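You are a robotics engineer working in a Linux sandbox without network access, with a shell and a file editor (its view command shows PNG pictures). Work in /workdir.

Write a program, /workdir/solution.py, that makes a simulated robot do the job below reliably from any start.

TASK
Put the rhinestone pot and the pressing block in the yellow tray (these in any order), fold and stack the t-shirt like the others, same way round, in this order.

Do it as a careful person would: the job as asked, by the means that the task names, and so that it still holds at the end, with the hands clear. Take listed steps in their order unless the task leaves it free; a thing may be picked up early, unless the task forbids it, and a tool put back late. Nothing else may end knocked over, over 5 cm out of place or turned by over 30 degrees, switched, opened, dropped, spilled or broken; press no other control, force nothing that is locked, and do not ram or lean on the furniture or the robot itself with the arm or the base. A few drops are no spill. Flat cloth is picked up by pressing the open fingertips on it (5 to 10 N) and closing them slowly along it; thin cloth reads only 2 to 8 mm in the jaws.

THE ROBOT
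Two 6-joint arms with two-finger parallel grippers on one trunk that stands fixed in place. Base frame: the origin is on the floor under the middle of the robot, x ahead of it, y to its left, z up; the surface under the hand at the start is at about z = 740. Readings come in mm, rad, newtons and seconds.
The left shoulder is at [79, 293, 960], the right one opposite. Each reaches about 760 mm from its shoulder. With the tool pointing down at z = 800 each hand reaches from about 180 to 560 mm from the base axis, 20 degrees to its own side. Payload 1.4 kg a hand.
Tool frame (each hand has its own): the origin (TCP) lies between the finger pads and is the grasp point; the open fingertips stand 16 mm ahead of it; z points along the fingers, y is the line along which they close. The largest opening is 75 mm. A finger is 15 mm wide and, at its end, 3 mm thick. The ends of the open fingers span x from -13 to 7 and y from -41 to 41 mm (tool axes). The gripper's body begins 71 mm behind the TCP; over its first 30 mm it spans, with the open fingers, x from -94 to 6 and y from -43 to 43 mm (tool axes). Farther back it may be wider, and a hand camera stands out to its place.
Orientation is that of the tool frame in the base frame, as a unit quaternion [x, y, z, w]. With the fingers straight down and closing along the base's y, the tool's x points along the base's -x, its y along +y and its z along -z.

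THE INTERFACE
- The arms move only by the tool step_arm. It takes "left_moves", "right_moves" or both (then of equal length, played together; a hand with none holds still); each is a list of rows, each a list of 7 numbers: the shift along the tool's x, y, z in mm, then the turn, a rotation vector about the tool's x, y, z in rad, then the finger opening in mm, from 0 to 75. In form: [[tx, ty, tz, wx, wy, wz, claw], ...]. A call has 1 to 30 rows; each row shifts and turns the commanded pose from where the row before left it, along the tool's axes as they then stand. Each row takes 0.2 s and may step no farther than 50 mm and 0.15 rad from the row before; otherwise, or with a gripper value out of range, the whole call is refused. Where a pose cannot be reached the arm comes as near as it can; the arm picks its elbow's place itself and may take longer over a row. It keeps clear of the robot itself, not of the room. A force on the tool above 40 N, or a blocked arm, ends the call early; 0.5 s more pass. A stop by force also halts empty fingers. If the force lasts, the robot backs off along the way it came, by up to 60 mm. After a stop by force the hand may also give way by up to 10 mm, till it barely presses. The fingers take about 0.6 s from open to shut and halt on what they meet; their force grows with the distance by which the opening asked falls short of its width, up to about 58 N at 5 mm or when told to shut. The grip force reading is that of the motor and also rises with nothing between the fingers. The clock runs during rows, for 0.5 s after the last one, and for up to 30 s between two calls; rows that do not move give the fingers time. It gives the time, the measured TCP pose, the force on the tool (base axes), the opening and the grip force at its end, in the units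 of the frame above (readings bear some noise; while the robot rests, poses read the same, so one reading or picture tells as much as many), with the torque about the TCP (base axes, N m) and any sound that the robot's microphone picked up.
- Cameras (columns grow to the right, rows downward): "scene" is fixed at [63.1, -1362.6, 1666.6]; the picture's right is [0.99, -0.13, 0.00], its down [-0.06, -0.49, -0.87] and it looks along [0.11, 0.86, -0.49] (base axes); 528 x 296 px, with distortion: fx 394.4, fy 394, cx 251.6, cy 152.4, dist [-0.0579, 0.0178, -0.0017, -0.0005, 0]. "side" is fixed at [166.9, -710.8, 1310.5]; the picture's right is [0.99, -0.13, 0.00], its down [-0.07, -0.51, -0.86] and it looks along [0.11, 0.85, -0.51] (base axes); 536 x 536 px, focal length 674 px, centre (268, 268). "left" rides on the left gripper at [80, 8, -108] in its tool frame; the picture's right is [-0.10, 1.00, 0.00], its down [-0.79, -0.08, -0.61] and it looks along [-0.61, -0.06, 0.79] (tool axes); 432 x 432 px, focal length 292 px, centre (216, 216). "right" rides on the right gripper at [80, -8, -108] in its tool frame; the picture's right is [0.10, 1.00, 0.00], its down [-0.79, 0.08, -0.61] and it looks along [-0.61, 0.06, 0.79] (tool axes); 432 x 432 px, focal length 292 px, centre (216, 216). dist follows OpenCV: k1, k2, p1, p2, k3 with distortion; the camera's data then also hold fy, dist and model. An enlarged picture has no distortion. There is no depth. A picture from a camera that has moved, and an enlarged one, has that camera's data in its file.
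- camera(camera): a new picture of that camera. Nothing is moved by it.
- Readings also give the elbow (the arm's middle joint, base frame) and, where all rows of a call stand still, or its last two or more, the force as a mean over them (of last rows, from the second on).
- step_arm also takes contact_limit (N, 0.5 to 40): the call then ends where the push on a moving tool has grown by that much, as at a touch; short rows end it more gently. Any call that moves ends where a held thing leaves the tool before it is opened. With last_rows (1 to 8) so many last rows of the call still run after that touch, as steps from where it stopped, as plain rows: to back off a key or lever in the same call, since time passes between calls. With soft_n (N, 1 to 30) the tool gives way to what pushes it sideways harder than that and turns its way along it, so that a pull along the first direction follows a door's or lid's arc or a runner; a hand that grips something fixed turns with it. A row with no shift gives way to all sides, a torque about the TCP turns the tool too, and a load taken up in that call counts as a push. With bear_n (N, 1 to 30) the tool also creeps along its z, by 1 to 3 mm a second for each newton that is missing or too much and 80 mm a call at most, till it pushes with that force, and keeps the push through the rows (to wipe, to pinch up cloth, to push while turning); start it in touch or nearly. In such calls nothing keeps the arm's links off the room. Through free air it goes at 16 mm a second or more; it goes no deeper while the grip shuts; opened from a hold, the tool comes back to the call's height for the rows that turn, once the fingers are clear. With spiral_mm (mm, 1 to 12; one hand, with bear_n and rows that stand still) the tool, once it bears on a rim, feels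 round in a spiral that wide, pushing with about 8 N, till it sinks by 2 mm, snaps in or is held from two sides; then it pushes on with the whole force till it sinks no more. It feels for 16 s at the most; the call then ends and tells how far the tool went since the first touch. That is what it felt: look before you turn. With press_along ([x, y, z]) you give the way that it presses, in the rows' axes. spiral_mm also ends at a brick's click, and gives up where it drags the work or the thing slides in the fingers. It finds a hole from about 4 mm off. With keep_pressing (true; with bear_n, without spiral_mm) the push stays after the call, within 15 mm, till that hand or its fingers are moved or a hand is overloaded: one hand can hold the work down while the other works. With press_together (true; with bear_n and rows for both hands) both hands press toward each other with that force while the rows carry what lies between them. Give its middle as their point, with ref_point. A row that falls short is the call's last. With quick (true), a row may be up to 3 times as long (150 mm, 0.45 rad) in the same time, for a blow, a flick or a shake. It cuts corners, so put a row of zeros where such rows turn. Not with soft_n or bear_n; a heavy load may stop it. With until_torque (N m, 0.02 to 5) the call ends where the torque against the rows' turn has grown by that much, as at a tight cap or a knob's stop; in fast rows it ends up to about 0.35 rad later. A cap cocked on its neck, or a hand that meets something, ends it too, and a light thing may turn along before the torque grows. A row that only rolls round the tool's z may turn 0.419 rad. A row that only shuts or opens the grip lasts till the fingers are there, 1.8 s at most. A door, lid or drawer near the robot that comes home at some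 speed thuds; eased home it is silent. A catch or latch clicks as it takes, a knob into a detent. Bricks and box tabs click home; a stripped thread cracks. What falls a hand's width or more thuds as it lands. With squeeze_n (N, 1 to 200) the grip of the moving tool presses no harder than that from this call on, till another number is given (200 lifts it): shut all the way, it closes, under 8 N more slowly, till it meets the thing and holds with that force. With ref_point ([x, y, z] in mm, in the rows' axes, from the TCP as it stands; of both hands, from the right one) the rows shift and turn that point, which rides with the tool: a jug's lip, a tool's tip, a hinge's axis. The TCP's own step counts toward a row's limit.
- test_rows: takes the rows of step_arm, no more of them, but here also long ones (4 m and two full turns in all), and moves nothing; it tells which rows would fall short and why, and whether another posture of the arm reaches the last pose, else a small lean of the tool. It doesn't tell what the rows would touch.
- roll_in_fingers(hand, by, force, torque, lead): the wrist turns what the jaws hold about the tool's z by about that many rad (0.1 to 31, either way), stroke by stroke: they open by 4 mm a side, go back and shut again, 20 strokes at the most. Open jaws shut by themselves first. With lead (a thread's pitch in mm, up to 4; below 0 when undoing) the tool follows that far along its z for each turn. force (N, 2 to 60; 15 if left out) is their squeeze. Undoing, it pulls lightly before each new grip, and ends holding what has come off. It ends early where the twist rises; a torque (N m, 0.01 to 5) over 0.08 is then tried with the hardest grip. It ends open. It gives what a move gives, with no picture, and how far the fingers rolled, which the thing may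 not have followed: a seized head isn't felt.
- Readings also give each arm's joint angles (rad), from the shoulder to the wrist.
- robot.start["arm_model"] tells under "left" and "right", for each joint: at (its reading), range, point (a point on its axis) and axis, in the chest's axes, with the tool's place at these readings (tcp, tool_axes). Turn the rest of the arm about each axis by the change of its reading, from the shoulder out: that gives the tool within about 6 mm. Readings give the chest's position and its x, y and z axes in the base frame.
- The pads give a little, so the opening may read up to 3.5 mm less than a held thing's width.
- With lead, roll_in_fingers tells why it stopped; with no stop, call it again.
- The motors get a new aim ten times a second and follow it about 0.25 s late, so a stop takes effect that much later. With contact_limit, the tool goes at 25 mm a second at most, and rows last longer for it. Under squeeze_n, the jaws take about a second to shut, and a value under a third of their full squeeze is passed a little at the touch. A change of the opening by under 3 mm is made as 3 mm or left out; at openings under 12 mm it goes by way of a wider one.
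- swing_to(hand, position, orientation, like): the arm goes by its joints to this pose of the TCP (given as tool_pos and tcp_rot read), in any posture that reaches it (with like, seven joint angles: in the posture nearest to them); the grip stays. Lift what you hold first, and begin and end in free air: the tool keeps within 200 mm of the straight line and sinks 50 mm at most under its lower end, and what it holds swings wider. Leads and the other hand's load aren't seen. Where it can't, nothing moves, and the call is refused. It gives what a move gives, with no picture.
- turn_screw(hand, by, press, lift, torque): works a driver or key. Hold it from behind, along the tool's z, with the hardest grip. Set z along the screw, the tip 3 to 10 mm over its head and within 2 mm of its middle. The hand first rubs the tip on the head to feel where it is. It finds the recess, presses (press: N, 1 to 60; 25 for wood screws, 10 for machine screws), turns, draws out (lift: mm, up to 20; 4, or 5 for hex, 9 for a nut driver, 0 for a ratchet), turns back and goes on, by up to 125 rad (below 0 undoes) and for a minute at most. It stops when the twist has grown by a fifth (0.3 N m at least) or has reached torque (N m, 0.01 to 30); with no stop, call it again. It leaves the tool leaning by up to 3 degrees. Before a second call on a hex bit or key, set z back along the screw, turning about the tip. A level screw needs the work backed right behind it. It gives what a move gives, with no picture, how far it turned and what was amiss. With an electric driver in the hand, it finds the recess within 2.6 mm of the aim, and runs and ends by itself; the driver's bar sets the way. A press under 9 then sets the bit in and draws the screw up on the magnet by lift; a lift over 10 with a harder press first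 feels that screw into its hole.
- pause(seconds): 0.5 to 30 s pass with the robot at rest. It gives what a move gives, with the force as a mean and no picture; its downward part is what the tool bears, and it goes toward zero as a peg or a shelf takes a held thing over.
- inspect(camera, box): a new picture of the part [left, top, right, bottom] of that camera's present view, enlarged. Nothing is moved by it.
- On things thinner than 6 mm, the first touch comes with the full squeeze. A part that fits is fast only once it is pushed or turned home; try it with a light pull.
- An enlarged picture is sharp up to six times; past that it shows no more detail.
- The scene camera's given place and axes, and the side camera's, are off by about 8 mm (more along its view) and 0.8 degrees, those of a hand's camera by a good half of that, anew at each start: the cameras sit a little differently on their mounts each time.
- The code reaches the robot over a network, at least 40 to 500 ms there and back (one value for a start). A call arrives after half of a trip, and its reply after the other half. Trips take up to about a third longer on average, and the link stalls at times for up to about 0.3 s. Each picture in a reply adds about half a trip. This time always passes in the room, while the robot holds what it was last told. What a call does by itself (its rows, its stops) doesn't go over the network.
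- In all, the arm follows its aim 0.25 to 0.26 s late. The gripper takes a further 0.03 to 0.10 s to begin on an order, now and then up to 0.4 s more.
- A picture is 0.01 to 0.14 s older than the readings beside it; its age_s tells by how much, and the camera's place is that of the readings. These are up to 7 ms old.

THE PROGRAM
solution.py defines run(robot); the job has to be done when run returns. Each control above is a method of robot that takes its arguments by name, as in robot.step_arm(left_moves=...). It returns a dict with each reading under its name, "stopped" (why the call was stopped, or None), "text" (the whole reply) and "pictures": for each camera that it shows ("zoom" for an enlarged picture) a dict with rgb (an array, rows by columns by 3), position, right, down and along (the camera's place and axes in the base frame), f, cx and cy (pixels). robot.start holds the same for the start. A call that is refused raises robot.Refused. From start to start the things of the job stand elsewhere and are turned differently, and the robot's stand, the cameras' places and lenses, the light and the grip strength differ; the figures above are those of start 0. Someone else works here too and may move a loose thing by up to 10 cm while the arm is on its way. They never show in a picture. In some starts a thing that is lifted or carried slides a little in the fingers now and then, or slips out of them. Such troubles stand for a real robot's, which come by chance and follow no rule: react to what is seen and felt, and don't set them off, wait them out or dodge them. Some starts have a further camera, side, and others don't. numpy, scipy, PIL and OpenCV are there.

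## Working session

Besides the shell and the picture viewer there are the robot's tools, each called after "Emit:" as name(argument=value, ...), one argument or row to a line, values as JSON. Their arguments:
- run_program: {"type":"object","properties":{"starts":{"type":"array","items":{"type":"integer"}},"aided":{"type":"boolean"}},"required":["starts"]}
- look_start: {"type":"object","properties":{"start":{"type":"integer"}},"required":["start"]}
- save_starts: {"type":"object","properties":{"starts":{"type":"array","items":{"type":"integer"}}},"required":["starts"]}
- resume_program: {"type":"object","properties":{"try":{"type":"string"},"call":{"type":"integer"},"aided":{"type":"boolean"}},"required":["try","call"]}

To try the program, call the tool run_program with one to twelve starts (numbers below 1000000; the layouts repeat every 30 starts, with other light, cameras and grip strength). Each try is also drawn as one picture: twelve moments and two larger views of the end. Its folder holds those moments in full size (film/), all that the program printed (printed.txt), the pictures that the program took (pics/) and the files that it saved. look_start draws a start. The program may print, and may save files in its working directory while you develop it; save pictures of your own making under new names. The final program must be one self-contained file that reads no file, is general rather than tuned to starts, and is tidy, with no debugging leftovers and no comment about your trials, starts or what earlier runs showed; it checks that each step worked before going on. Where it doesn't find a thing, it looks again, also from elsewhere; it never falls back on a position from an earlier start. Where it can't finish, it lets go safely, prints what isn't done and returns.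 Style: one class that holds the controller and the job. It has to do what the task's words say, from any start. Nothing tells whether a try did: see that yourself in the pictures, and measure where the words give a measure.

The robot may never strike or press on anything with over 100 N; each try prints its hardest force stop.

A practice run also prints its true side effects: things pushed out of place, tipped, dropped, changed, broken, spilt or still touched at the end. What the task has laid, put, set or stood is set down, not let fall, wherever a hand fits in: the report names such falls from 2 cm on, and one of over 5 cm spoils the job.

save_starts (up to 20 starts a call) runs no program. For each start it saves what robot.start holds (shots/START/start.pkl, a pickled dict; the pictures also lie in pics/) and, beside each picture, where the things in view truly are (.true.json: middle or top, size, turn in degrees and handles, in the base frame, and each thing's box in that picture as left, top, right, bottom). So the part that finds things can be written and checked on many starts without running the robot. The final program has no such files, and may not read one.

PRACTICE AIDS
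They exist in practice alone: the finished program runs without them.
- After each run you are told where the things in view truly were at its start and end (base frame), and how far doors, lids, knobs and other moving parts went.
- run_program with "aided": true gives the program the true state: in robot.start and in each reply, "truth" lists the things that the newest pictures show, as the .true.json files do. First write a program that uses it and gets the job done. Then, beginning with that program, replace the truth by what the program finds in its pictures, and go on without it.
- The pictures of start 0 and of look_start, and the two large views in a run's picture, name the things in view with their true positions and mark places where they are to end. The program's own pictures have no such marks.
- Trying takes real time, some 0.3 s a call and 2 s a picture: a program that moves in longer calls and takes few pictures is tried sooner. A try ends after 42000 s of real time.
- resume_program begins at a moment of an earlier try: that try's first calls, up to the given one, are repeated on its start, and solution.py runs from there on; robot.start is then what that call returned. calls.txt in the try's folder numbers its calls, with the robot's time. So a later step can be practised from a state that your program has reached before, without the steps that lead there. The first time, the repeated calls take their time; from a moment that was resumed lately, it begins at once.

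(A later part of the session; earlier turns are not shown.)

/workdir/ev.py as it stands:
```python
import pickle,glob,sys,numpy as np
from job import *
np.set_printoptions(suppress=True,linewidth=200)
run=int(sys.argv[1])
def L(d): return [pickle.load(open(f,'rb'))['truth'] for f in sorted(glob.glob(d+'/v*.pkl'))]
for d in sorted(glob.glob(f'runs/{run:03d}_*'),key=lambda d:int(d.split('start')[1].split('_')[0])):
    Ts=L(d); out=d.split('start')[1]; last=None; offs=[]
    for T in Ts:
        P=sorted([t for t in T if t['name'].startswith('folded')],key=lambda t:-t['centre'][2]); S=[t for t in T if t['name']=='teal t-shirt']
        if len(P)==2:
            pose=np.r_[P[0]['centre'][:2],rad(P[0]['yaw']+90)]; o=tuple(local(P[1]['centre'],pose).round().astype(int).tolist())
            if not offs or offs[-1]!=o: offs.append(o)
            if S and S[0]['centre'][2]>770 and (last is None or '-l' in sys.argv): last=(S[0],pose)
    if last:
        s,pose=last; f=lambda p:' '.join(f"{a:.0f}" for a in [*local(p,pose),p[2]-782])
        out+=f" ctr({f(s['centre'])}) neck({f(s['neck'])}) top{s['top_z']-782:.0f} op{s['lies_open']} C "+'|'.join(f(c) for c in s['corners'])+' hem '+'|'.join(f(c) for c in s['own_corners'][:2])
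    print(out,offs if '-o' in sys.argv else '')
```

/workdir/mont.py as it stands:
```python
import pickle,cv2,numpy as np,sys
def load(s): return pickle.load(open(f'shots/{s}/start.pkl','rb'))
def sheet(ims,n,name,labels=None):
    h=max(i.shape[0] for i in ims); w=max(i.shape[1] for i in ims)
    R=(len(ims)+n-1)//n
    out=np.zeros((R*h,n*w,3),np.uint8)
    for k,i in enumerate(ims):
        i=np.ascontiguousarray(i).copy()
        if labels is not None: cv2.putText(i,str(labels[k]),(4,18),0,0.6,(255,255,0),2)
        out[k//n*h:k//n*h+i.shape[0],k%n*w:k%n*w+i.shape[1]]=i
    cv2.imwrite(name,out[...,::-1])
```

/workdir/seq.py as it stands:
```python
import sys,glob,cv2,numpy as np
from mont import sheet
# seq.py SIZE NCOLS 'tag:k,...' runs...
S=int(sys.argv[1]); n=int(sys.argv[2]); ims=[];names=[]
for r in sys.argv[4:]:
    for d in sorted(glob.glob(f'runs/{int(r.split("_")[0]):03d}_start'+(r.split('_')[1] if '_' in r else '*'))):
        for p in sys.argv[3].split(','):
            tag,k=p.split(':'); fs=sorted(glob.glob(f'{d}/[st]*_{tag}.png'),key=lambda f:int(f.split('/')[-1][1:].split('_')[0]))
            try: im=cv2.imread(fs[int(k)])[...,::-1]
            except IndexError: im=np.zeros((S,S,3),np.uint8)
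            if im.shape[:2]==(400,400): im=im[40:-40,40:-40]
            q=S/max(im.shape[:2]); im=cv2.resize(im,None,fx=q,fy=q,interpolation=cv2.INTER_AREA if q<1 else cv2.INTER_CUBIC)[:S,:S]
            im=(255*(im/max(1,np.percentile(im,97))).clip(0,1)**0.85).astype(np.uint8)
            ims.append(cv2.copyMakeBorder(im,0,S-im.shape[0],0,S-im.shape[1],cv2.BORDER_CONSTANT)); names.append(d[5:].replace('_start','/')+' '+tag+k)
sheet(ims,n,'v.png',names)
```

```bash
cd /workdir; python ev.py 23; for d in runs/023_start*; do echo "== ${d#runs/023_start} $(head -1 $d/log.txt | cut -c1-110) $(cat $d/printed.txt | head -3)"; grep -E "MISSED|REFOLD|FAULT|TROUBLE|off middle|collar on pile|beyond|Traceback" $d/log.txt | cut -c1-200 | tr '\n' ';'; echo; grep -B1 "collar on pile" $d/log.txt | grep WHERE | sed 's/.*neck/   neck/'; done
```

```text
60 ctr(-3 5 12) neck(121 -7 -15) top36 op0.32 C 112 99 -3|-106 79 10|-99 -79 14|114 -98 -13 hem 41 78 3|68 -80 8 
61 ctr(-18 3 15) neck(109 -6 1) top39 op0.3 C 102 95 8|-119 82 22|-118 -77 20|95 -97 7 hem 46 64 5|42 -42 3 
63 ctr(-7 0 11) neck(120 -7 -2) top34 op0.32 C 106 103 7|-110 80 18|-108 -79 20|99 -107 -3 hem 67 69 4|56 -100 10 
64 ctr(-13 2 13) neck(113 -4 1) top34 op0.3 C 107 88 6|-119 75 12|-106 -76 24|99 -103 -2 hem 53 70 11|62 -67 6 
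65 ctr(1 4 11) neck(119 0 -5) top34 op0.31 C 95 119 -1|-106 73 8|-108 -78 14|101 -108 -3 hem 86 86 2|79 -38 5 
68 ctr(-21 1 14) neck(114 -8 1) top36 op0.3 C 101 91 3|-118 76 25|-114 -78 20|101 -98 -1 hem 36 53 5|42 -26 3 
69 ctr(-16 1 13) neck(113 -13 1) top37 op0.32 C 101 98 5|-114 88 21|-112 -78 29|97 -113 -5 hem 44 41 9|50 -58 4 
70 ctr(-30 -0 14) neck(98 1 1) top42 op0.28 C 78 100 1|-137 63 16|-114 -87 22|93 -90 7 hem 27 49 4|50 -40 4 
78 ctr(-31 11 16) neck(84 39 1) top40 op0.25 C 83 94 1|-133 66 20|-109 -78 24|105 -37 5 hem 31 40 1|74 -27 12 
79 ctr(-38 4 14) neck(90 12 1) top42 op0.28 C 77 91 7|-141 68 10|-120 -75 35|86 -86 1 hem 23 50 2|36 -63 4 
86 ctr(-15 2 13) neck(111 -9 1) top36 op0.28 C 96 100 2|-115 76 20|-113 -83 24|103 -89 -1 hem 56 53 3|63 -53 4 
88 ctr(-16 5 13) neck(111 -11 1) top34 op0.31 C 96 98 7|-119 81 17|-109 -78 16|94 -111 -6 hem 40 64 4|73 -47 5 
== 60    {'inset': 24, 'bite': 42, 'taut': 2, 'tol': 5, 'over': 4, 'z': 8, 'push': 4.0} 
   off middle [22. -2.] collar 16.0;   collar on pile -10.0;   collar on pile -11.0;   beyond [-2. 10. 13.];
   neck 120,-7,-15 hem 40,77,3 67,-80,8 slv 74,45,9 73,-20,1
   neck 121,-6,-17 hem 40,77,3 67,-80,8 slv 74,45,8 73,-20,1
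== 61    {'inset': 24, 'bite': 48, 'taut': 2, 'tol': 5, 'over': 4, 'z': 12, 'push': 2.0} 
   off middle [25.  0.] collar -1.0;   collar on pile -9.0;   collar on pile -5.0;   beyond [-5.  3.  5.];
   neck 108,-5,1 hem 46,64,5 41,-41,3 slv 55,24,6 42,-41,6
   neck 108,-5,1 hem 46,64,4 41,-40,3 slv 55,24,5 42,-40,6
== 63    {'inset': 24, 'bite': 42, 'taut': 6, 'tol': 5, 'over': 4, 'z': 6, 'push': 6.0} 
   off middle [17. -1.] collar 1.0;   collar on pile -9.0;   collar on pile -5.0;   beyond [-8. -1. 13.];
   neck 119,-7,-2 hem 67,69,4 56,-99,10 slv 61,37,8 69,-36,1
   neck 119,-4,-2 hem 67,69,4 57,-97,10 slv 61,38,7 70,-35,1
== 64    {'inset': 24, 'bite': 48, 'taut': 6, 'tol': 5, 'over': 4, 'z': 8, 'push': 4.0} 
   off middle [25. -3.] collar 9.0;   collar on pile -4.0;   beyond [-5.  6.  8.];
   neck 113,-3,1 hem 53,69,11 61,-66,6 slv 58,43,14 49,-30,8
== 65    {'inset': 24, 'bite': 42, 'taut': 2, 'tol': 5, 'over': 4, 'z': 12, 'push': 2.0} 
   off middle [20. -2.] collar -2.0;   collar on pile -2.0;   beyond [-7.  4.  9.];
   neck 119,0,-5 hem 86,86,2 79,-37,5 slv 71,29,12 84,-10,2
== 68    {'inset': 24, 'bite': 48, 'taut': 2, 'tol': 5, 'over': 4, 'z': 6, 'push': 6.0} 
   off middle [26. -1.] collar -1.0;   collar on pile -8.0;   collar on pile -7.0;   beyond [-5.  4.  6.];
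   neck 113,-7,1 hem 35,52,5 41,-25,3 slv 49,21,5 38,-53,10
   neck 111,-7,1 hem 34,53,4 41,-25,3 slv 49,21,4 39,-53,7
== 69    {'inset': 24, 'bite': 42, 'taut': 6, 'tol': 5, 'over': 4, 'z': 8, 'push': 4.0} 
   off middle [21. -3.] collar 13.0;   collar on pile -9.0;   collar on pile -10.0;   beyond [-3.  6. 14.];
   neck 112,-12,1 hem 44,40,9 50,-57,4 slv 60,31,10 32,-2,0
   neck 114,-11,1 hem 45,41,3 51,-57,4 slv 62,30,7 33,-2,1
== 70    {'inset': 24, 'bite': 48, 'taut': 6, 'tol': 5, 'over': 4, 'z': 12, 'push': 2.0} 
   TROUBLE ['stops so far: 1, the hardest at 40 N', 'stopped in row 5 (right hand): the force on the tool passed its limit at 40 N (the readings are from after the stop); the commanded pose is now the;   off middle [25.  0.] collar 11.0;   collar on pile -2.0;   beyond [-4.  4.  6.];
   neck 97,1,1 hem 27,49,4 50,-40,4 slv 33,57,10 24,-43,13
== 78    {'inset': 24, 'bite': 42, 'taut': 2, 'tol': 5, 'over': 4, 'z': 6, 'push': 6.0} 
   MISSED ['left'];   off middle [26.  1.] collar 5.0;   collar on pile 29.0;   collar on pile 32.0;   beyond [-10.  -2.  -0.];
   neck 83,38,1 hem 31,39,1 74,-26,12 slv -17,87,12 4,-30,9
   neck 89,33,1 hem 32,37,1 79,-21,3 slv -13,88,13 4,-31,9
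== 79    {'inset': 24, 'bite': 48, 'taut': 2, 'tol': 5, 'over': 4, 'z': 8, 'push': 4.0} 
   TROUBLE ['stops so far: 1, the hardest at 40 N', 'stopped in row 6 (right hand): the force on the tool passed its limit at 40 N (the readings are from after the stop); the commanded pose is now the;   off middle [26.  2.] collar 9.0;   collar on pile 7.0;   collar on pile 7.0;   beyond [-6.  2.  4.];
   neck 90,12,1 hem 23,49,2 35,-62,4 slv 35,53,18 9,-24,4
   neck 90,11,1 hem 21,48,1 35,-63,4 slv 32,54,11 9,-24,4
== 86    {'inset': 24, 'bite': 42, 'taut': 6, 'tol': 5, 'over': 4, 'z': 12, 'push': 2.0} 
   off middle [22. -2.] collar 4.0;   collar on pile -12.0;   collar on pile -8.0;   beyond [-7. -0.  1.];
   neck 110,-9,1 hem 56,53,3 63,-53,4 slv 30,54,17 50,-46,8
   neck 113,-6,1 hem 56,53,4 63,-52,4 slv 25,58,18 51,-46,5
== 88    {'inset': 24, 'bite': 48, 'taut': 6, 'tol': 5, 'over': 4, 'z': 6, 'push': 6.0} 
   off middle [23.  1.] collar 10.0;   collar on pile -12.0;   collar on pile -10.0;   beyond [-2.  6. 11.];
   neck 111,-11,1 hem 40,64,4 72,-47,5 slv 60,29,7 30,-15,6
   neck 111,-10,1 hem 40,65,5 73,-46,5 slv 60,31,4 31,-15,6
```

```bash
cd /workdir && python st.py 23 220 6 'laid:0,stack:0' && echo ok
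```

```text
ok
```

View /workdir/v.png

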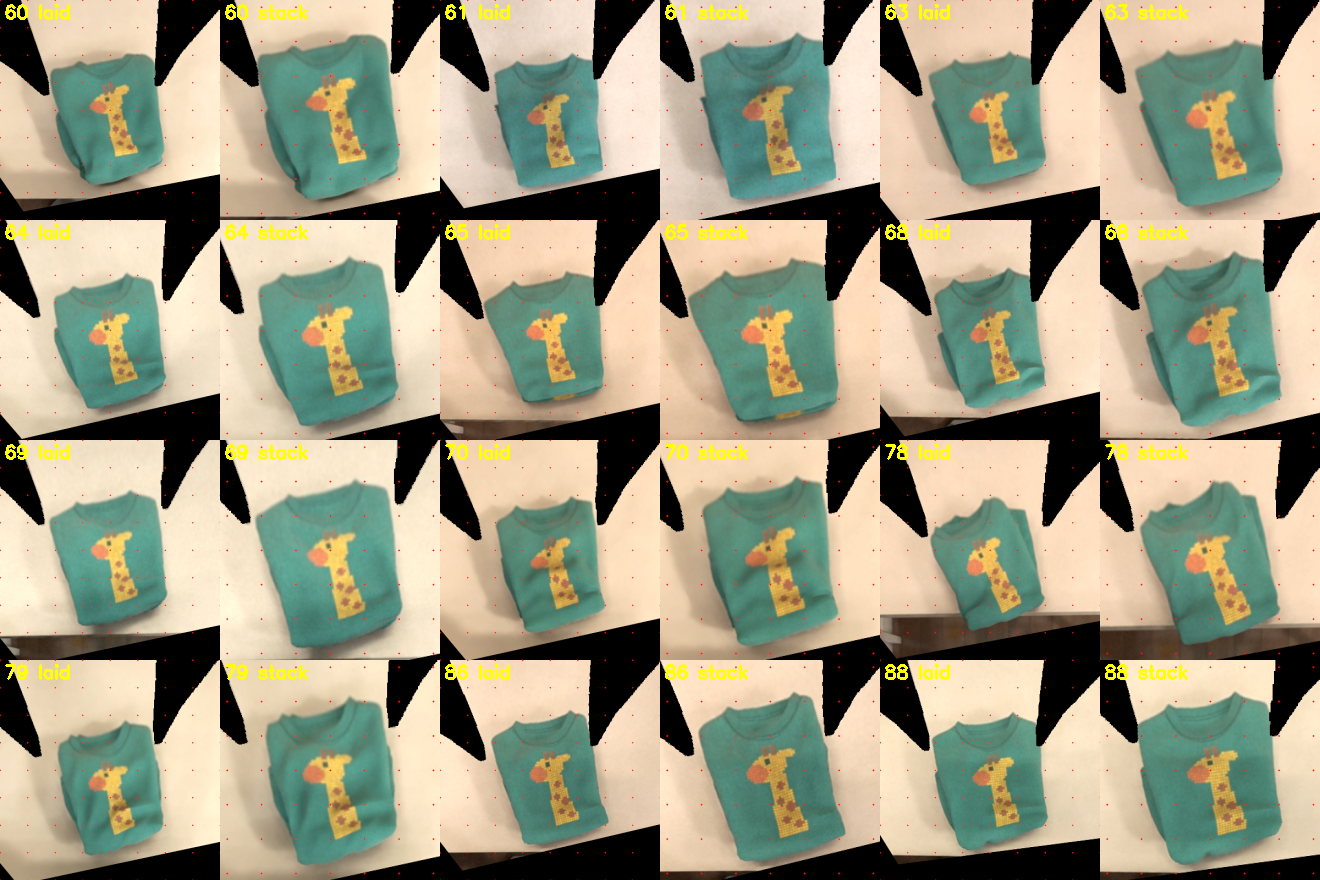

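```bash
cd /workdir && for s in 70 79; do echo == $s; grep -B7 -A5 TROUBLE runs/023_start$s/log.txt | cut -c1-150; done; echo == 78;  grep -A32 "MARK ready" runs/023_start78/log.txt | cut -c1-150; python c9.py 23 >/dev/null; python c8.py 23 2>/dev/null | cut -c1-70
```

```text
== 70
[2190s c372.2] peek r p[ 262  -30 1034] err[1 0 0] ypr[21 15  6] F[0.8 1  1.2] w74.9 g0.2
   TRUTH [440.0, 22.0, 752.0] neck [320.0, 27.0, 742.0] top 778.0 open 0.25
   packet [557.  18.] 174.0 241 [[85.0, 83.0], [-87.0, -82.0]] neck 11.0
   shove [ 467. -501.] 5.0 [ 410. -210.] 9.0 8
[2195s c378.3] shove r p[ 486 -634  873] err[-2  0  3] ypr[-86  13  -9] F[-2   1.3 -0.6] w74.9 g0.0
[2197s c381.3] shove r p[ 490 -634  752] err[3 0 5] ypr[-83   2 -14] F[-1.6  1.4  1.4] w74.9 g0.1
[2198s c382.7] shove r p[ 488 -609  752] err[ 4 -6  5] ypr[-85   2  -8] F[-1.5  0.2 -0.6] w74.9 g0.1
   TROUBLE ['stops so far: 1, the hardest at 40 N', 'stopped in row 5 (right hand): the force on the tool passed its limit at 40 N (the readings are f
[2202s c385.3] shove r p[ 483 -578  753] err[  49 -267    6] ypr[-85   2  -1] F[ 0.6 -1.4  0.3] w74.9 g0.0
[2211s c390.3] shove r p[ 436 -347  749] err[-2 -4 -5] ypr[-81  -1   1] F[ 1.5 -1.6 -0.5] w74.9 g0.1
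[2213s c391.9] shove r p[ 446 -348  877] err[ 7  0 -3] ypr[-81   1   2] F[ 0.4 -0.2 -0.6] w74.9 g0.1
[2217s c396.6] peek r p[ 292 -226 1019] err[-1 -1 -0] ypr[7 8 1] F[1.1 0.3 0.8] w74.9 g0.1
   match pile [ 405. -250.] 10.0 0.66
== 79
[2143s c347.0] peek r p[ 262  -30 1034] err[2 0 0] ypr[21 15  6] F[1  1.1 1 ] w75.0 g0.0
   TRUTH [436.0, 12.0, 752.0] neck [322.0, 11.0, 742.0] top 775.0 open 0.26
   packet [532.  18.] 178.0 232 [[88.0, 87.0], [-88.0, -87.0]] neck 8.0
   shove [ 490. -457.] 13.0 [ 410. -219.] 9.0 11
[2149s c352.7] shove r p[ 535 -586  874] err[ 5 -1  5] ypr[-78  16  -9] F[-3.5  1.5 -0.3] w75.0 g0.0
[2151s c355.4] shove r p[ 534 -584  754] err[3 1 8] ypr[-75   5 -16] F[-1.5  0.6  0 ] w75.0 g0.1
[2152s c356.8] shove r p[ 529 -560  754] err[ 5 -6  7] ypr[-77   4 -10] F[-0.3 -1.1  0.4] w75.0 g0.1
   TROUBLE ['stops so far: 1, the hardest at 40 N', 'stopped in row 6 (right hand): the force on the tool passed its limit at 40 N (the readings are f
[2156s c359.7] shove r p[ 507 -520  748] err[  71 -200    1] ypr[-79   1   0] F[ 1.9 -1.4  0 ] w75.0 g0.1
[2164s c363.9] shove r p[ 438 -352  751] err[-3 -1 -3] ypr[-82  -1   2] F[ 1.8 -0.9 -0.9] w75.0 g0.0
[2166s c365.6] shove r p[ 449 -356  877] err[ 7  1 -3] ypr[-82   1   2] F[-0.1  0.5 -0.3] w75.0 g0.0
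[2169s c370.3] peek r p[ 294 -233 1020] err[ 1 -0  2] ypr[6 8 1] F[0.8 0.2 0.4] w75.0 g0.0
   match pile [ 415. -255.] 10.0 0.66
== 78
   MARK ready clock 378.0
[2254s c380.6] peek r p[ 282  -55 1033] err[ 0  1 -0] ypr[19 15  5] F[-0.9 -1  -0.9] w75.2 g0.0
   TRUTH [443.0, -11.0, 753.0] neck [331.0, -5.0, 742.0] top 781.0 open 0.25
   TRUTH pile [([390.0, -249.0], 11.0), ([403.0, -244.0], 9.0)]
   packet [562.  -7.] 175.0 232 [[84.0, 82.0], [-84.0, -81.0]] neck 5.0
[2257s c384.2] park r p[ 261 -448  947] err[1 2 2] ypr[-1  0  0] F[-0.4 -1   0.5] w75.2 g0.0
[2261s c388.6] pinch l p[551  57 812] err[1 3 2] ypr[-94  -1 -30] F[-3.7  1.1 -0.8] w49.6 g0.0
[2261s c388.6] pinch r p[540 -65 813] err[-0  1  3] ypr[85  3 29] F[-3.1 -0.5 -0.4] w50.0 g0.1
[2277s c390.2] pinch l p[551  54 760] err[1 0 3] ypr[-95  -2 -30] F[ 0.4 -0.2  0.7] w49.6 g0.1
[2277s c390.2] pinch r p[541 -61 765] err[1 4 8] ypr[86  3 30] F[-0.4 -0.6  0.7] w50.0 g0.1
[2327s c392.0] pinch l p[546  55 746] err[-4  1 -1] ypr[-95  -4 -30] F[-0.5  1.1  7.4] w49.6 g0.1
[2327s c392.0] pinch r p[540 -61 756] err[-1  4  9] ypr[86  2 30] F[-0.6 -0.7  8.6] w50.0 g0.0
[2534s c398.8] pinch l p[544  55 745] err[-6  0 -2] ypr[-95  -4 -30] F[-2.7  1.2  6.4] w2.4 g59.9
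[2534s c398.8] pinch r p[537 -58 756] err[-3  8  9] ypr[86  2 31] F[-1.5 -0.7  9.5] w6.4 g36.8
[2586s c400.3] pinch l p[548  53 755] err[-2 -2 -6] ypr[-95  -4 -30] F[-0.8  0.3 -0.4] w2.4 g59.8
[2586s c400.3] pinch r p[539 -57 762] err[-1  8  1] ypr[86  2 31] F[-0.5  1   0.9] w6.4 g35.2
   MISSED ['left']
[2621s c401.6] pinch l p[553  51 761] err[ 3 -3  0] ypr[-95  -3 -31] F[-0  -0  -0.5] w49.6 g0.1
[2645s c402.5] pinch l p[547  54 771] err[ -3  -0 -15] ypr[-95  -4 -30] F[ 0.1  0  -1.2] w49.6 g0.0
[2671s c403.6] pinch l p[532  52 772] err[-5  2 -8] ypr[-95  -5 -30] F[ 2.6 -1.7  0.3] w49.6 g0.0
[2711s c405.0] pinch l p[539  48 760] err[ 1 -1  3] ypr[-94  -3 -31] F[-0.2  0.3  0.6] w49.6 g0.2
[2760s c406.6] pinch l p[534  49 747] err[-3  0  0] ypr[-94  -3 -30] F[ 0.4  0.8 10.6] w49.6 g0.0
[2850s c409.1] pinch l p[527  49 747] err[-10  -0  -0] ypr[-94  -5 -30] F[-0.2  0.6 10.6] w8.0 g60.1
[2909s c410.7] pinch l p[533  46 758] err[-4 -3 -3] ypr[-94  -4 -31] F[ 1.4 -0.7 -0.6] w8.0 g60.2
   off middle [26.  1.] collar 5.0
[2961s c412.4] carry l p[514  49 834] err[ 3 -1 -6] ypr[-94  -3 -31] F[ 3  -1.4 -0.9] w8.0 g59.9
[2961s c412.4] carry r p[506 -52 843] err[4 5 3] ypr[86  3 32] F[2.4 0.6 0.2] w6.4 g34.3
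[3012s c414.0] carry l p[454  53 923] err[ 3 -2 -7] ypr[-94  -3 -31] F[1  0.4 0.2] w8.0 g59.8
[3012s c414.0] carry r p[448 -50 930] err[ 6  2 -0] ypr[86  3 31] F[ 2.2 -0.4  0 ] w6.4 g35.1
[3059s c415.7] carry l p[ 437   55 1044] err[ 6 -1 -3] ypr[-93   0 -32] F[ 1  -0.1  0.1] w8.0 g59.8
[3059s c415.7] carry r p[ 427  -50 1051] err[4 0 4] ypr[85  4 31] F[-2.2 -0.9 -2 ] w6.4 g34.7
   WHERE hands 104,289,261 73,188,268 neck 113,247,76 hem 75,260,95 49,232,78 slv 102,309,180 58,190,161
[3172s c420.1] carry l p[ 505 -139 1042] err[ 1 -1 -5] ypr[-71  26 -53] F[ 2.3 -0.5  0.5] w8.0 g57.8
023_start60 pile est err [-1.  2.] 1.0 moved [0. 0.] print0 [nan nan] 
023_start61 pile est err [-4. -4.] -0.0 moved [0. 0.] print0 [nan nan]
023_start63 pile est err [9. 8.] 3.0 moved [0. 0.] print0 [nan nan] 0.
023_start64 pile est err [ 2. -0.] 1.0 moved [0. 0.] print0 [nan nan] 
023_start65 pile est err [ 6. -1.] 1.0 moved [0. 0.] print0 [nan nan] 
023_start68 pile est err [-4. -4.] 0.0 moved [0. 0.] print0 [nan nan] 
023_start69 pile est err [9. 2.] 2.0 moved [0. 0.] print0 [nan nan] 0.
023_start70 pile est err [7. 0.] 1.0 moved [0. 0.] print0 [nan nan] 0.
023_start78 pile est err [12.  4.] 2.0 moved [0. 0.] print0 [nan nan] 
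023_start79 pile est err [-5.  7.] 3.0 moved [0. 0.] print0 [nan nan] 
023_start86 pile est err [ 4. -4.] 2.0 moved [0. 0.] print0 [nan nan] 
023_start88 pile est err [ 4. -6.] 0.0 moved [0. 0.] print0 [nan nan] 
```

```bash
cd /workdir && for d in runs/023_start*; do echo -n "${d#runs/023_start}: "; grep -B2 "off middle" $d/log.txt | grep " pinch " | sed 's/.* pinch \(.\) .*\(w[0-9.]* g[0-9.]*\)/\1 \2/' | tr '\n' ' '; grep packet $d/log.txt | tail -1;  grep WHERE $d/log.txt | sed -n '2p;7p' | cut -c9-; done; python seq.py 260 5 'pack:-1,grip:0,hang:0,lay:3,lay:5' 23_78 23_79 23_70 23_60
```

```text
60: l w3.5 g57.8 r w6.1 g9.5    packet [543. -16.] 172.0 244 [[87.0, 88.0], [-95.0, -79.0]] neck 16.0
 hands 113,112,260 133,-19,263 neck 139,16,36 hem 105,74,98 109,-29,81 slv 125,69,100 124,-22,107
 hands -95,66,23 -83,-60,18 neck 121,-11,-16 hem 41,76,3 66,-81,8 slv 74,44,10 73,-20,1
61: l w7.6 g7.6 r w6.3 g35.5    packet [543.  10.] 172.0 242 [[85.0, 86.0], [-90.0, -81.0]] neck -1.0
 hands 119,78,264 124,-42,263 neck 152,10,49 hem 123,50,100 131,-23,88 slv 143,44,109 136,-42,126
 hands -94,54,27 -97,-60,18 neck 108,-6,1 hem 45,63,7 41,-41,3 slv 55,23,7 41,-41,6
63: l w7.1 g5.8 r w6.8 g14.3    packet [547.  17.] 175.0 234 [[86.0, 88.0], [-89.0, -84.0]] neck 1.0
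 hands 127,102,272 139,-22,270 neck 151,15,56 hem 122,63,99 125,-47,85 slv 143,50,113 131,-41,129
 hands -90,67,25 -78,-57,18 neck 119,-7,-2 hem 67,69,4 55,-99,10 slv 61,37,8 69,-36,1
64: l w8.0 g7.3 r w6.2 g35.2    packet [548.  21.] 176.0 239 [[89.0, 86.0], [-90.0, -85.0]] neck 9.0
 hands 122,100,262 131,-25,266 neck 134,4,52 hem 98,64,93 122,-27,82 slv 127,69,119 131,-37,133
 hands -91,64,25 -87,-58,20 neck 113,-5,1 hem 54,69,11 60,-67,7 slv 59,42,15 48,-31,9
65: l w6.1 g7.4 r w8.0 g8.8    packet [548.  18.] 173.0 236 [[86.0, 86.0], [-88.0, -84.0]] neck -2.0
 hands 130,84,264 133,-40,262 neck 137,11,43 hem 108,70,75 117,-21,72 slv 135,41,96 128,-25,104
 hands -84,59,25 -84,-60,17 neck 118,0,-4 hem 84,85,2 79,-37,6 slv 70,30,13 84,-10,2
68: l w5.6 g36.4 r w5.6 g47.8    packet [550.  12.] 173.0 249 [[86.0, 83.0], [-88.0, -80.0]] neck -1.0
 hands 118,79,268 120,-40,261 neck 144,14,46 hem 102,54,106 121,-1,91 slv 130,38,116 129,-27,117
 hands -97,56,24 -94,-60,17 neck 113,-9,0 hem 36,51,5 41,-26,3 slv 50,21,5 36,-54,11
69: l w6.9 g16.3 r w7.3 g12.1    packet [557.  18.] 178.0 239 [[87.0, 94.0], [-87.0, -94.0]] neck 13.0
 hands 125,107,266 144,-13,264 neck 141,10,51 hem 95,47,100 117,-30,78 slv 122,46,113 119,-6,138
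 hands -89,60,27 -73,-55,19 neck 114,-16,1 hem 44,39,10 49,-58,5 slv 61,28,11 32,-2,0
70: l w6.3 g26.5 r w7.3 g43.3    packet [557.  17.] 174.0 240 [[85.0, 83.0], [-87.0, -81.0]] neck 11.0
 hands 119,94,266 134,-21,264 neck 132,19,55 hem 110,59,99 112,-19,84 slv 117,72,123 115,-32,134
 hands -97,55,28 -80,-60,19 neck 97,1,1 hem 27,49,4 49,-40,4 slv 32,57,10 23,-43,13
78: l w8.0 g60.1 l w8.0 g60.2    packet [562.  -7.] 175.0 232 [[84.0, 82.0], [-84.0, -81.0]] neck 5.0
 hands 134,86,259 142,-16,265 neck 142,30,77 hem 98,34,98 98,0,73 slv 125,88,173 121,-24,170
 hands -80,49,29 -73,-47,20 neck 87,34,1 hem 31,39,1 74,-27,12 slv -15,85,12 4,-30,10
79: l w7.2 g37.6 r w6.0 g43.3    packet [534.  18.] 178.0 232 [[88.0, 87.0], [-89.0, -86.0]] neck 9.0
 hands 107,97,262 123,-14,265 neck 128,8,58 hem 81,48,97 107,-44,87 slv 117,58,113 129,1,134
 hands -104,52,28 -90,-55,19 neck 95,6,1 hem 24,48,1 35,-63,4 slv 41,50,18 8,-25,3
86: l w6.8 g15.1 r w7.5 g20.2    packet [552.  20.] 174.0 240 [[86.0, 83.0], [-89.0, -80.0]] neck 4.0
 hands 123,93,265 134,-30,267 neck 134,6,49 hem 107,51,91 115,-19,91 slv 122,60,138 118,-37,132
 hands -93,57,26 -85,-62,20 neck 114,-15,1 hem 58,52,4 62,-54,4 slv 33,53,18 49,-48,8
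88: l w6.8 g34.8 r w7.8 g5.6    packet [549. -39.] 174.0 239 [[86.0, 94.0], [-90.0, -91.0]] neck 10.0
 hands 121,94,263 132,-36,263 neck 143,10,52 hem 91,67,103 126,-25,76 slv 134,51,110 131,-13,146
 hands -95,57,26 -83,-69,19 neck 111,-13,1 hem 40,62,6 72,-48,6 slv 62,27,8 30,-15,6
```

View /workdir/v.png

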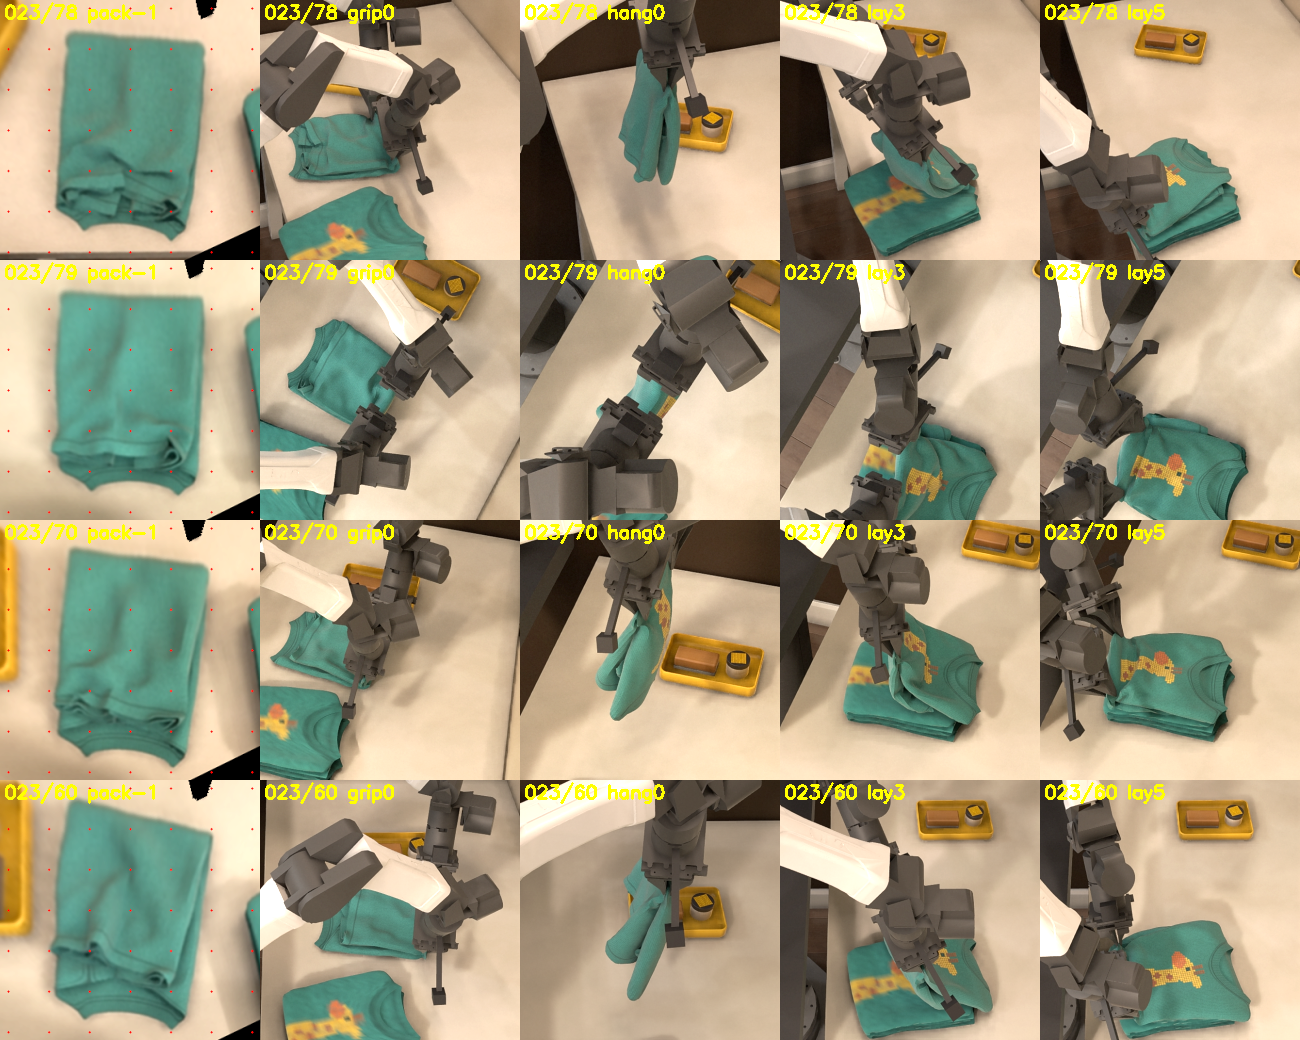

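```bash
cd /workdir && grep TROUBLE runs/023_start70/log.txt | cut -c1-900; ls runs/023_start70 | tr '\n' ' ' | cut -c1-600; echo; grep -n -i -B2 -A2 "stop" runs/023_start70/calls.txt | cut -c1-700 | head -20; grep -l TROUBLE runs/02[0-2]_*/log.txt; grep -h -B1 TROUBLE runs/01[7-9]_*/log.txt runs/02[0-2]_*/log.txt | cut -c1-200 | head -30
```

```text
   TROUBLE ['stops so far: 1, the hardest at 40 N', 'stopped in row 5 (right hand): the force on the tool passed its limit at 40 N (the readings are from after the stop); the commanded pose is now the measured one']
calls.txt film film.png halved.pkl log.txt pics printed.txt ready.pkl s19_take.png s26_take.png s28_put.png s35_take.png s37_put.png s60_pushed.png s63_pushed.png s68_grip.png s69_hang.png s70_lay.png s71_lay.png s72_lay.png s73_lay.png s74_lay.png s75_lay.png s80_pushed.png solution.py stowed.pkl strip.pkl t44_scan.png t47_scan.png t50_scan.png t53_scan.png t55_pack.png t57_pile.png t59_pack.png t62_pile.png t65_pile.png t67_pack.png t77_laid.png t79_stack.png t82_stack.png v01_left.pkl v02_right.pkl v03_left.pkl v04_left.pkl v05_left.pkl v06_left.pkl v07_right.pkl v08_right.pkl v09_right.pkl

runs/022_start75/log.txt
[3053s c486.7] shove r p[ 338 -138  744] err[ 2 25  2] ypr[ 84  -2 -17] F[-0.1  6.6  8.2] w75.0 g0.1
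   TROUBLE ['stops so far: 1, the hardest at 40 N', 'stopped in row 7 (right hand): the force on the tool passed its limit at 40 N (the readings are from after the stop); the commanded pose is now the
--
[2338s c445.5] pinch r p[529 -42 755] err[-2  4  8] ypr[87  2 30] F[-0.5 -1.5  8.8] w50.0 g0.1
   TROUBLE ['stopped in row 2 (left hand): the held thing left the tool; the commanded pose is now the measured one']
--
[2799s c465.3] carry r p[ 622 -275 1023] err[0 4 4] ypr[98 26 18] F[-1.9  0.3 -0.7] w6.8 g12.9
   TROUBLE ['left hand out of reach, approached as far as the arm can: row 1 (row 1: joint 3 at its end (1 is at the shoulder); short by 7.0 mm and 0.017 rad)']
--
[2850s c469.6] carry r p[ 607 -276  999] err[95 22 87] ypr[98 22 17] F[-1.7  0.6 -0.5] w6.8 g13.2
   TROUBLE ['left hand out of reach, approached as far as the arm can: row 1 (row 1: joint 3 at its end (1 is at the shoulder); short by 14.0 mm and 0.035 rad)']
--
[2917s c473.9] carry r p[ 594 -275  980] err[153  36 143] ypr[98 22 19] F[-0.9 -0.3 -0.4] w6.8 g12.9
   TROUBLE ['left hand out of reach, approached as far as the arm can: row 1 (row 1: joint 3 at its end (1 is at the shoulder); short by 8.0 mm and 0.035 rad)']
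--
[3017s c480.6] stack r p[ 584 -273  964] err[-1  1 -1] ypr[98 21 20] F[-1.3  0.2 -1 ] w29.8 g0.2
   TROUBLE ['left hand out of reach, approached as far as the arm can: row 1 (row 1: joint 3 at its end (1 is at the shoulder); short by 12.0 mm and 0.0 rad)']
--
[3030s c487.2] stack r p[ 571 -276 1033] err[-1  1  3] ypr[99 20 20] F[-3.6 -0.4 -1.4] w29.8 g0.0
   TROUBLE ['left hand out of reach, approached as far as the arm can: row 3 (row 3: joint 3 at its end (1 is at the shoulder); short by 45.0 mm and 0.122 rad)']
--
[3036s c495.8] park r p[ 260 -449  944] err[-0  1 -1] ypr[ 1 -1  0] F[ 0.8 -0.8  0.2] w75.0 g0.2
   TROUBLE ['left hand out of reach, approached as far as the arm can: row 5 (row 5: joint 3 at its end (1 is at the shoulder); short by 38.0 mm and 0.105 rad)']
--
[3044s c505.3] park r p[ 258 -447  944] err[-2  3 -1] ypr[-2 -1  0] F[ 0.1 -0.9  0.7] w75.0 g0.0
   TROUBLE ['stops so far: 1', 'stopped in row 17 (left hand): the arm was blocked; the commanded pose is now the measured one']
--
[3049s c513.5] park l p[579 386 951] err[-1  0 -9] ypr[ 4 21  4] F[-2.3  0.6 -0.7] w74.5 g0.1
   TROUBLE ['left hand out of reach, approached as far as the arm can: row 1 (row 1: joint 4 at its end (1 is at the shoulder); short by 13.0 mm and 0.017 rad)', 'stops so far: 1']
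--
```

```bash
cd /workdir && grep -B10 -A8 TROUBLE runs/022_start75/log.txt | cut -c1-140; grep -n "38[0-9]\.[0-9]" runs/023_start70/calls.txt | cut -c1-260 | head; python - <<'EOF'
import glob,re
for f in sorted(glob.glob('runs/02[123]_*/log.txt')):
    L=open(f).read().split('\n')
    for i,l in enumerate(L):
        if l.startswith('   shove'):
            rows=[x for x in L[i+1:i+9] if ' shove r' in x]
            g=lambda x:re.search(r'p\[(.*?)\] err\[(.*?)\] ypr\[(.*?)\] F\[(.*?)\]',x).groups()
            try: a=g(rows[2]); b=g(rows[3])
            except: continue
            roll=int(a[2].split()[2])
            if abs(roll)>4 or any('TROUBLE' in x for x in L[i:i+7]): print(f[5:16],'p',a[0],'err',a[1],'ypr',a[2],'F',a[3],'-> err',b[1],'ypr',b[2],'F',b[3],'STOP'*any('TROUBLE' in x for x in L[i:i+7]))
EOF
```

```text
[141s c115.7] peek l p[ 293  162 1007] err[-1  2  1] ypr[-14   0   0] F[ 1  -0.5  0.5] w75.0 g0.1
   match block [358. 146.] 15.0 0.85
   grip cost 0.1
[151s c120.6] move_to_tray l p[355 146 839] err[-3  0 -1] ypr[15  9  3] F[ 0  -0.4  0.4] w75.0 g0.0
   match block [364. 146.] 15.0 0.87
[155s c124.3] move_to_tray l p[362 146 793] err[-2  0 -1] ypr[15 10  3] F[-0.8  0.2  0.2] w63.0 g0.1
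   match block [364. 146.] 15.0 0.85
[160s c127.7] settle l p[362 146 749] err[-2  0  0] ypr[15 10  3] F[-0.2 -0.3  1.2] w63.0 g0.0
[162s c130.9] move_to_tray l p[363 146 749] err[-1  0  0] ypr[15 10  3] F[ 0.1 -0.4  1.1] w35.7 g12.9
[165s c133.2] move_to_tray l p[363 146 790] err[-1  0 -3] ypr[15 10  3] F[-0.2  0.2 -1.5] w35.7 g13.4
   TROUBLE ['stopped in row 7 (left hand): the held thing left the tool; the commanded pose is now the measured one']
[169s c137.3] move_to_tray l p[485 192 796] err[-75 -28   3] ypr[ 6 10  1] F[0.3 0.4 0.3] w0.0 g40.5
[170s c138.5] let_go l p[484 191 796] err[-0 -1  0] ypr[ 5 10  1] F[-0.4 -0.6  0 ] w63.7 g0.1
[171s c140.3] let_go l p[486 190 835] err[ 2 -1 -6] ypr[ 5 10  1] F[-0.5 -0.1 -0.9] w63.7 g0.0
[172s c141.8] let_go l p[489 190 898] err[ 5 -1 -3] ypr[ 5 11  1] F[ 0.3 -0.8  0.3] w63.7 g0.0
[173s c144.0] peek l p[ 407  232 1036] err[ 0 -2  2] ypr[-4 16 -1] F[ 1.2 -0.6  0.9] w74.7 g0.0
   match tray [588. 222.] 0.0 0.88
[179s c147.7] peek l p[ 458  236 1034] err[-1 -1  0] ypr[-4 16 -1] F[-2   0.1 -1.5] w74.7 g0.0
   match pot [636. 228.] 20.0 0.54
195:195 381.3 s step_arm
196:196 382.7 s step_arm
197:197 384.5 s step_arm
198:198 385.3 s swing_to
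199:199 385.4 s inspect
022_start62 p  495 -651  751 err   2 -12   4 ypr -93   1 -19 F -1.1  0.7 -0.5 -> err -4 -3 -5 ypr -82  -1   1 F  2  -1.3 -0.5 
022_start63 p  543 -512  752 err  4 -5  5 ypr -96   1  -6 F -1.1 -0.3  0.9 -> err -2 -3 -5 ypr -82   0   1 F  3.4 -0.6  0.2 
022_start66 p  515 -558  754 err  6 -5  7 ypr -65   4  -6 F 0  1.3 0.9 -> err -5 -2 -3 ypr -81  -1   2 F  1.8 -1.4 -1.2 
022_start67 p  518 -695  753 err  10 -10   6 ypr -66  13 -25 F -0.3 -0.2  0.2 -> err -3 -1 -5 ypr -81  -1   2 F  1.1 -1.4 -0.8 
022_start72 p  489 -631  753 err -0 -9  6 ypr -93   0 -13 F -2   0.4  0.5 -> err -1 -5 -4 ypr -82   0   1 F  2.5 -1.8  0.9 
022_start75 p  533 -623  753 err   5 -18   6 ypr -85   3 -22 F  1.2 -3.3  2.8 -> err  8 -8 -3 ypr -82   1   1 F  2.7 -2.5  2.2 
022_start76 p  538 -595  753 err   5 -11   6 ypr -90   2 -21 F  1.6 -0.9  0.4 -> err -1 -4 -6 ypr -82  -1   1 F  2.3 -1.3 -0.6 
022_start78 p  496 -662  755 err   8 -10   8 ypr -85   3 -19 F -2.7  0.1  0.5 -> err -2 -2 -4 ypr -81  -1   2 F  2.1 -2.6 -0.6 
022_start89 p  458 -661  753 err  3 -5  6 ypr -87   1 -11 F -1.7  0.2  0.1 -> err -4 -0 -4 ypr -82  -1   2 F  1.4 -1.1 -1.2 
023_start60 p  456 -697  758 err  7 -5 11 ypr -60   9 -14 F  0.2 -0.2  0.8 -> err -4 -1 -4 ypr -81  -1   2 F  1.1 -1.6 -1.1 
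023_start63 p  546 -513  747 err  6 -7  0 ypr -95   1  -6 F  0.7 -0.9 -0.2 -> err  2 -7 -4 ypr -82   0   1 F  2.2 -2.5  0.8 
023_start68 p  598 -582  752 err  10 -11   5 ypr -61  17 -26 F  1.9 -2.1  0.9 -> err -0 -1 -3 ypr -82   0   2 F  0.4 -1.1 -0.1 
023_start70 p  488 -609  752 err  4 -6  5 ypr -85   2  -8 F -1.5  0.2 -0.6 -> err   49 -267    6 ypr -85   2  -1 F  0.6 -1.4  0.3 STOP
023_start78 p  488 -660  752 err  5 -9  5 ypr -86   2 -17 F -0.4  0.2  0  -> err -2 -0 -3 ypr -81  -1   2 F  2  -0.6 -0.6 
023_start79 p  529 -560  754 err  5 -6  7 ypr -77   4 -10 F -0.3 -1.1  0.4 -> err   71 -200    1 ypr -79   1   0 F  1.9 -1.4  0  STOP
```

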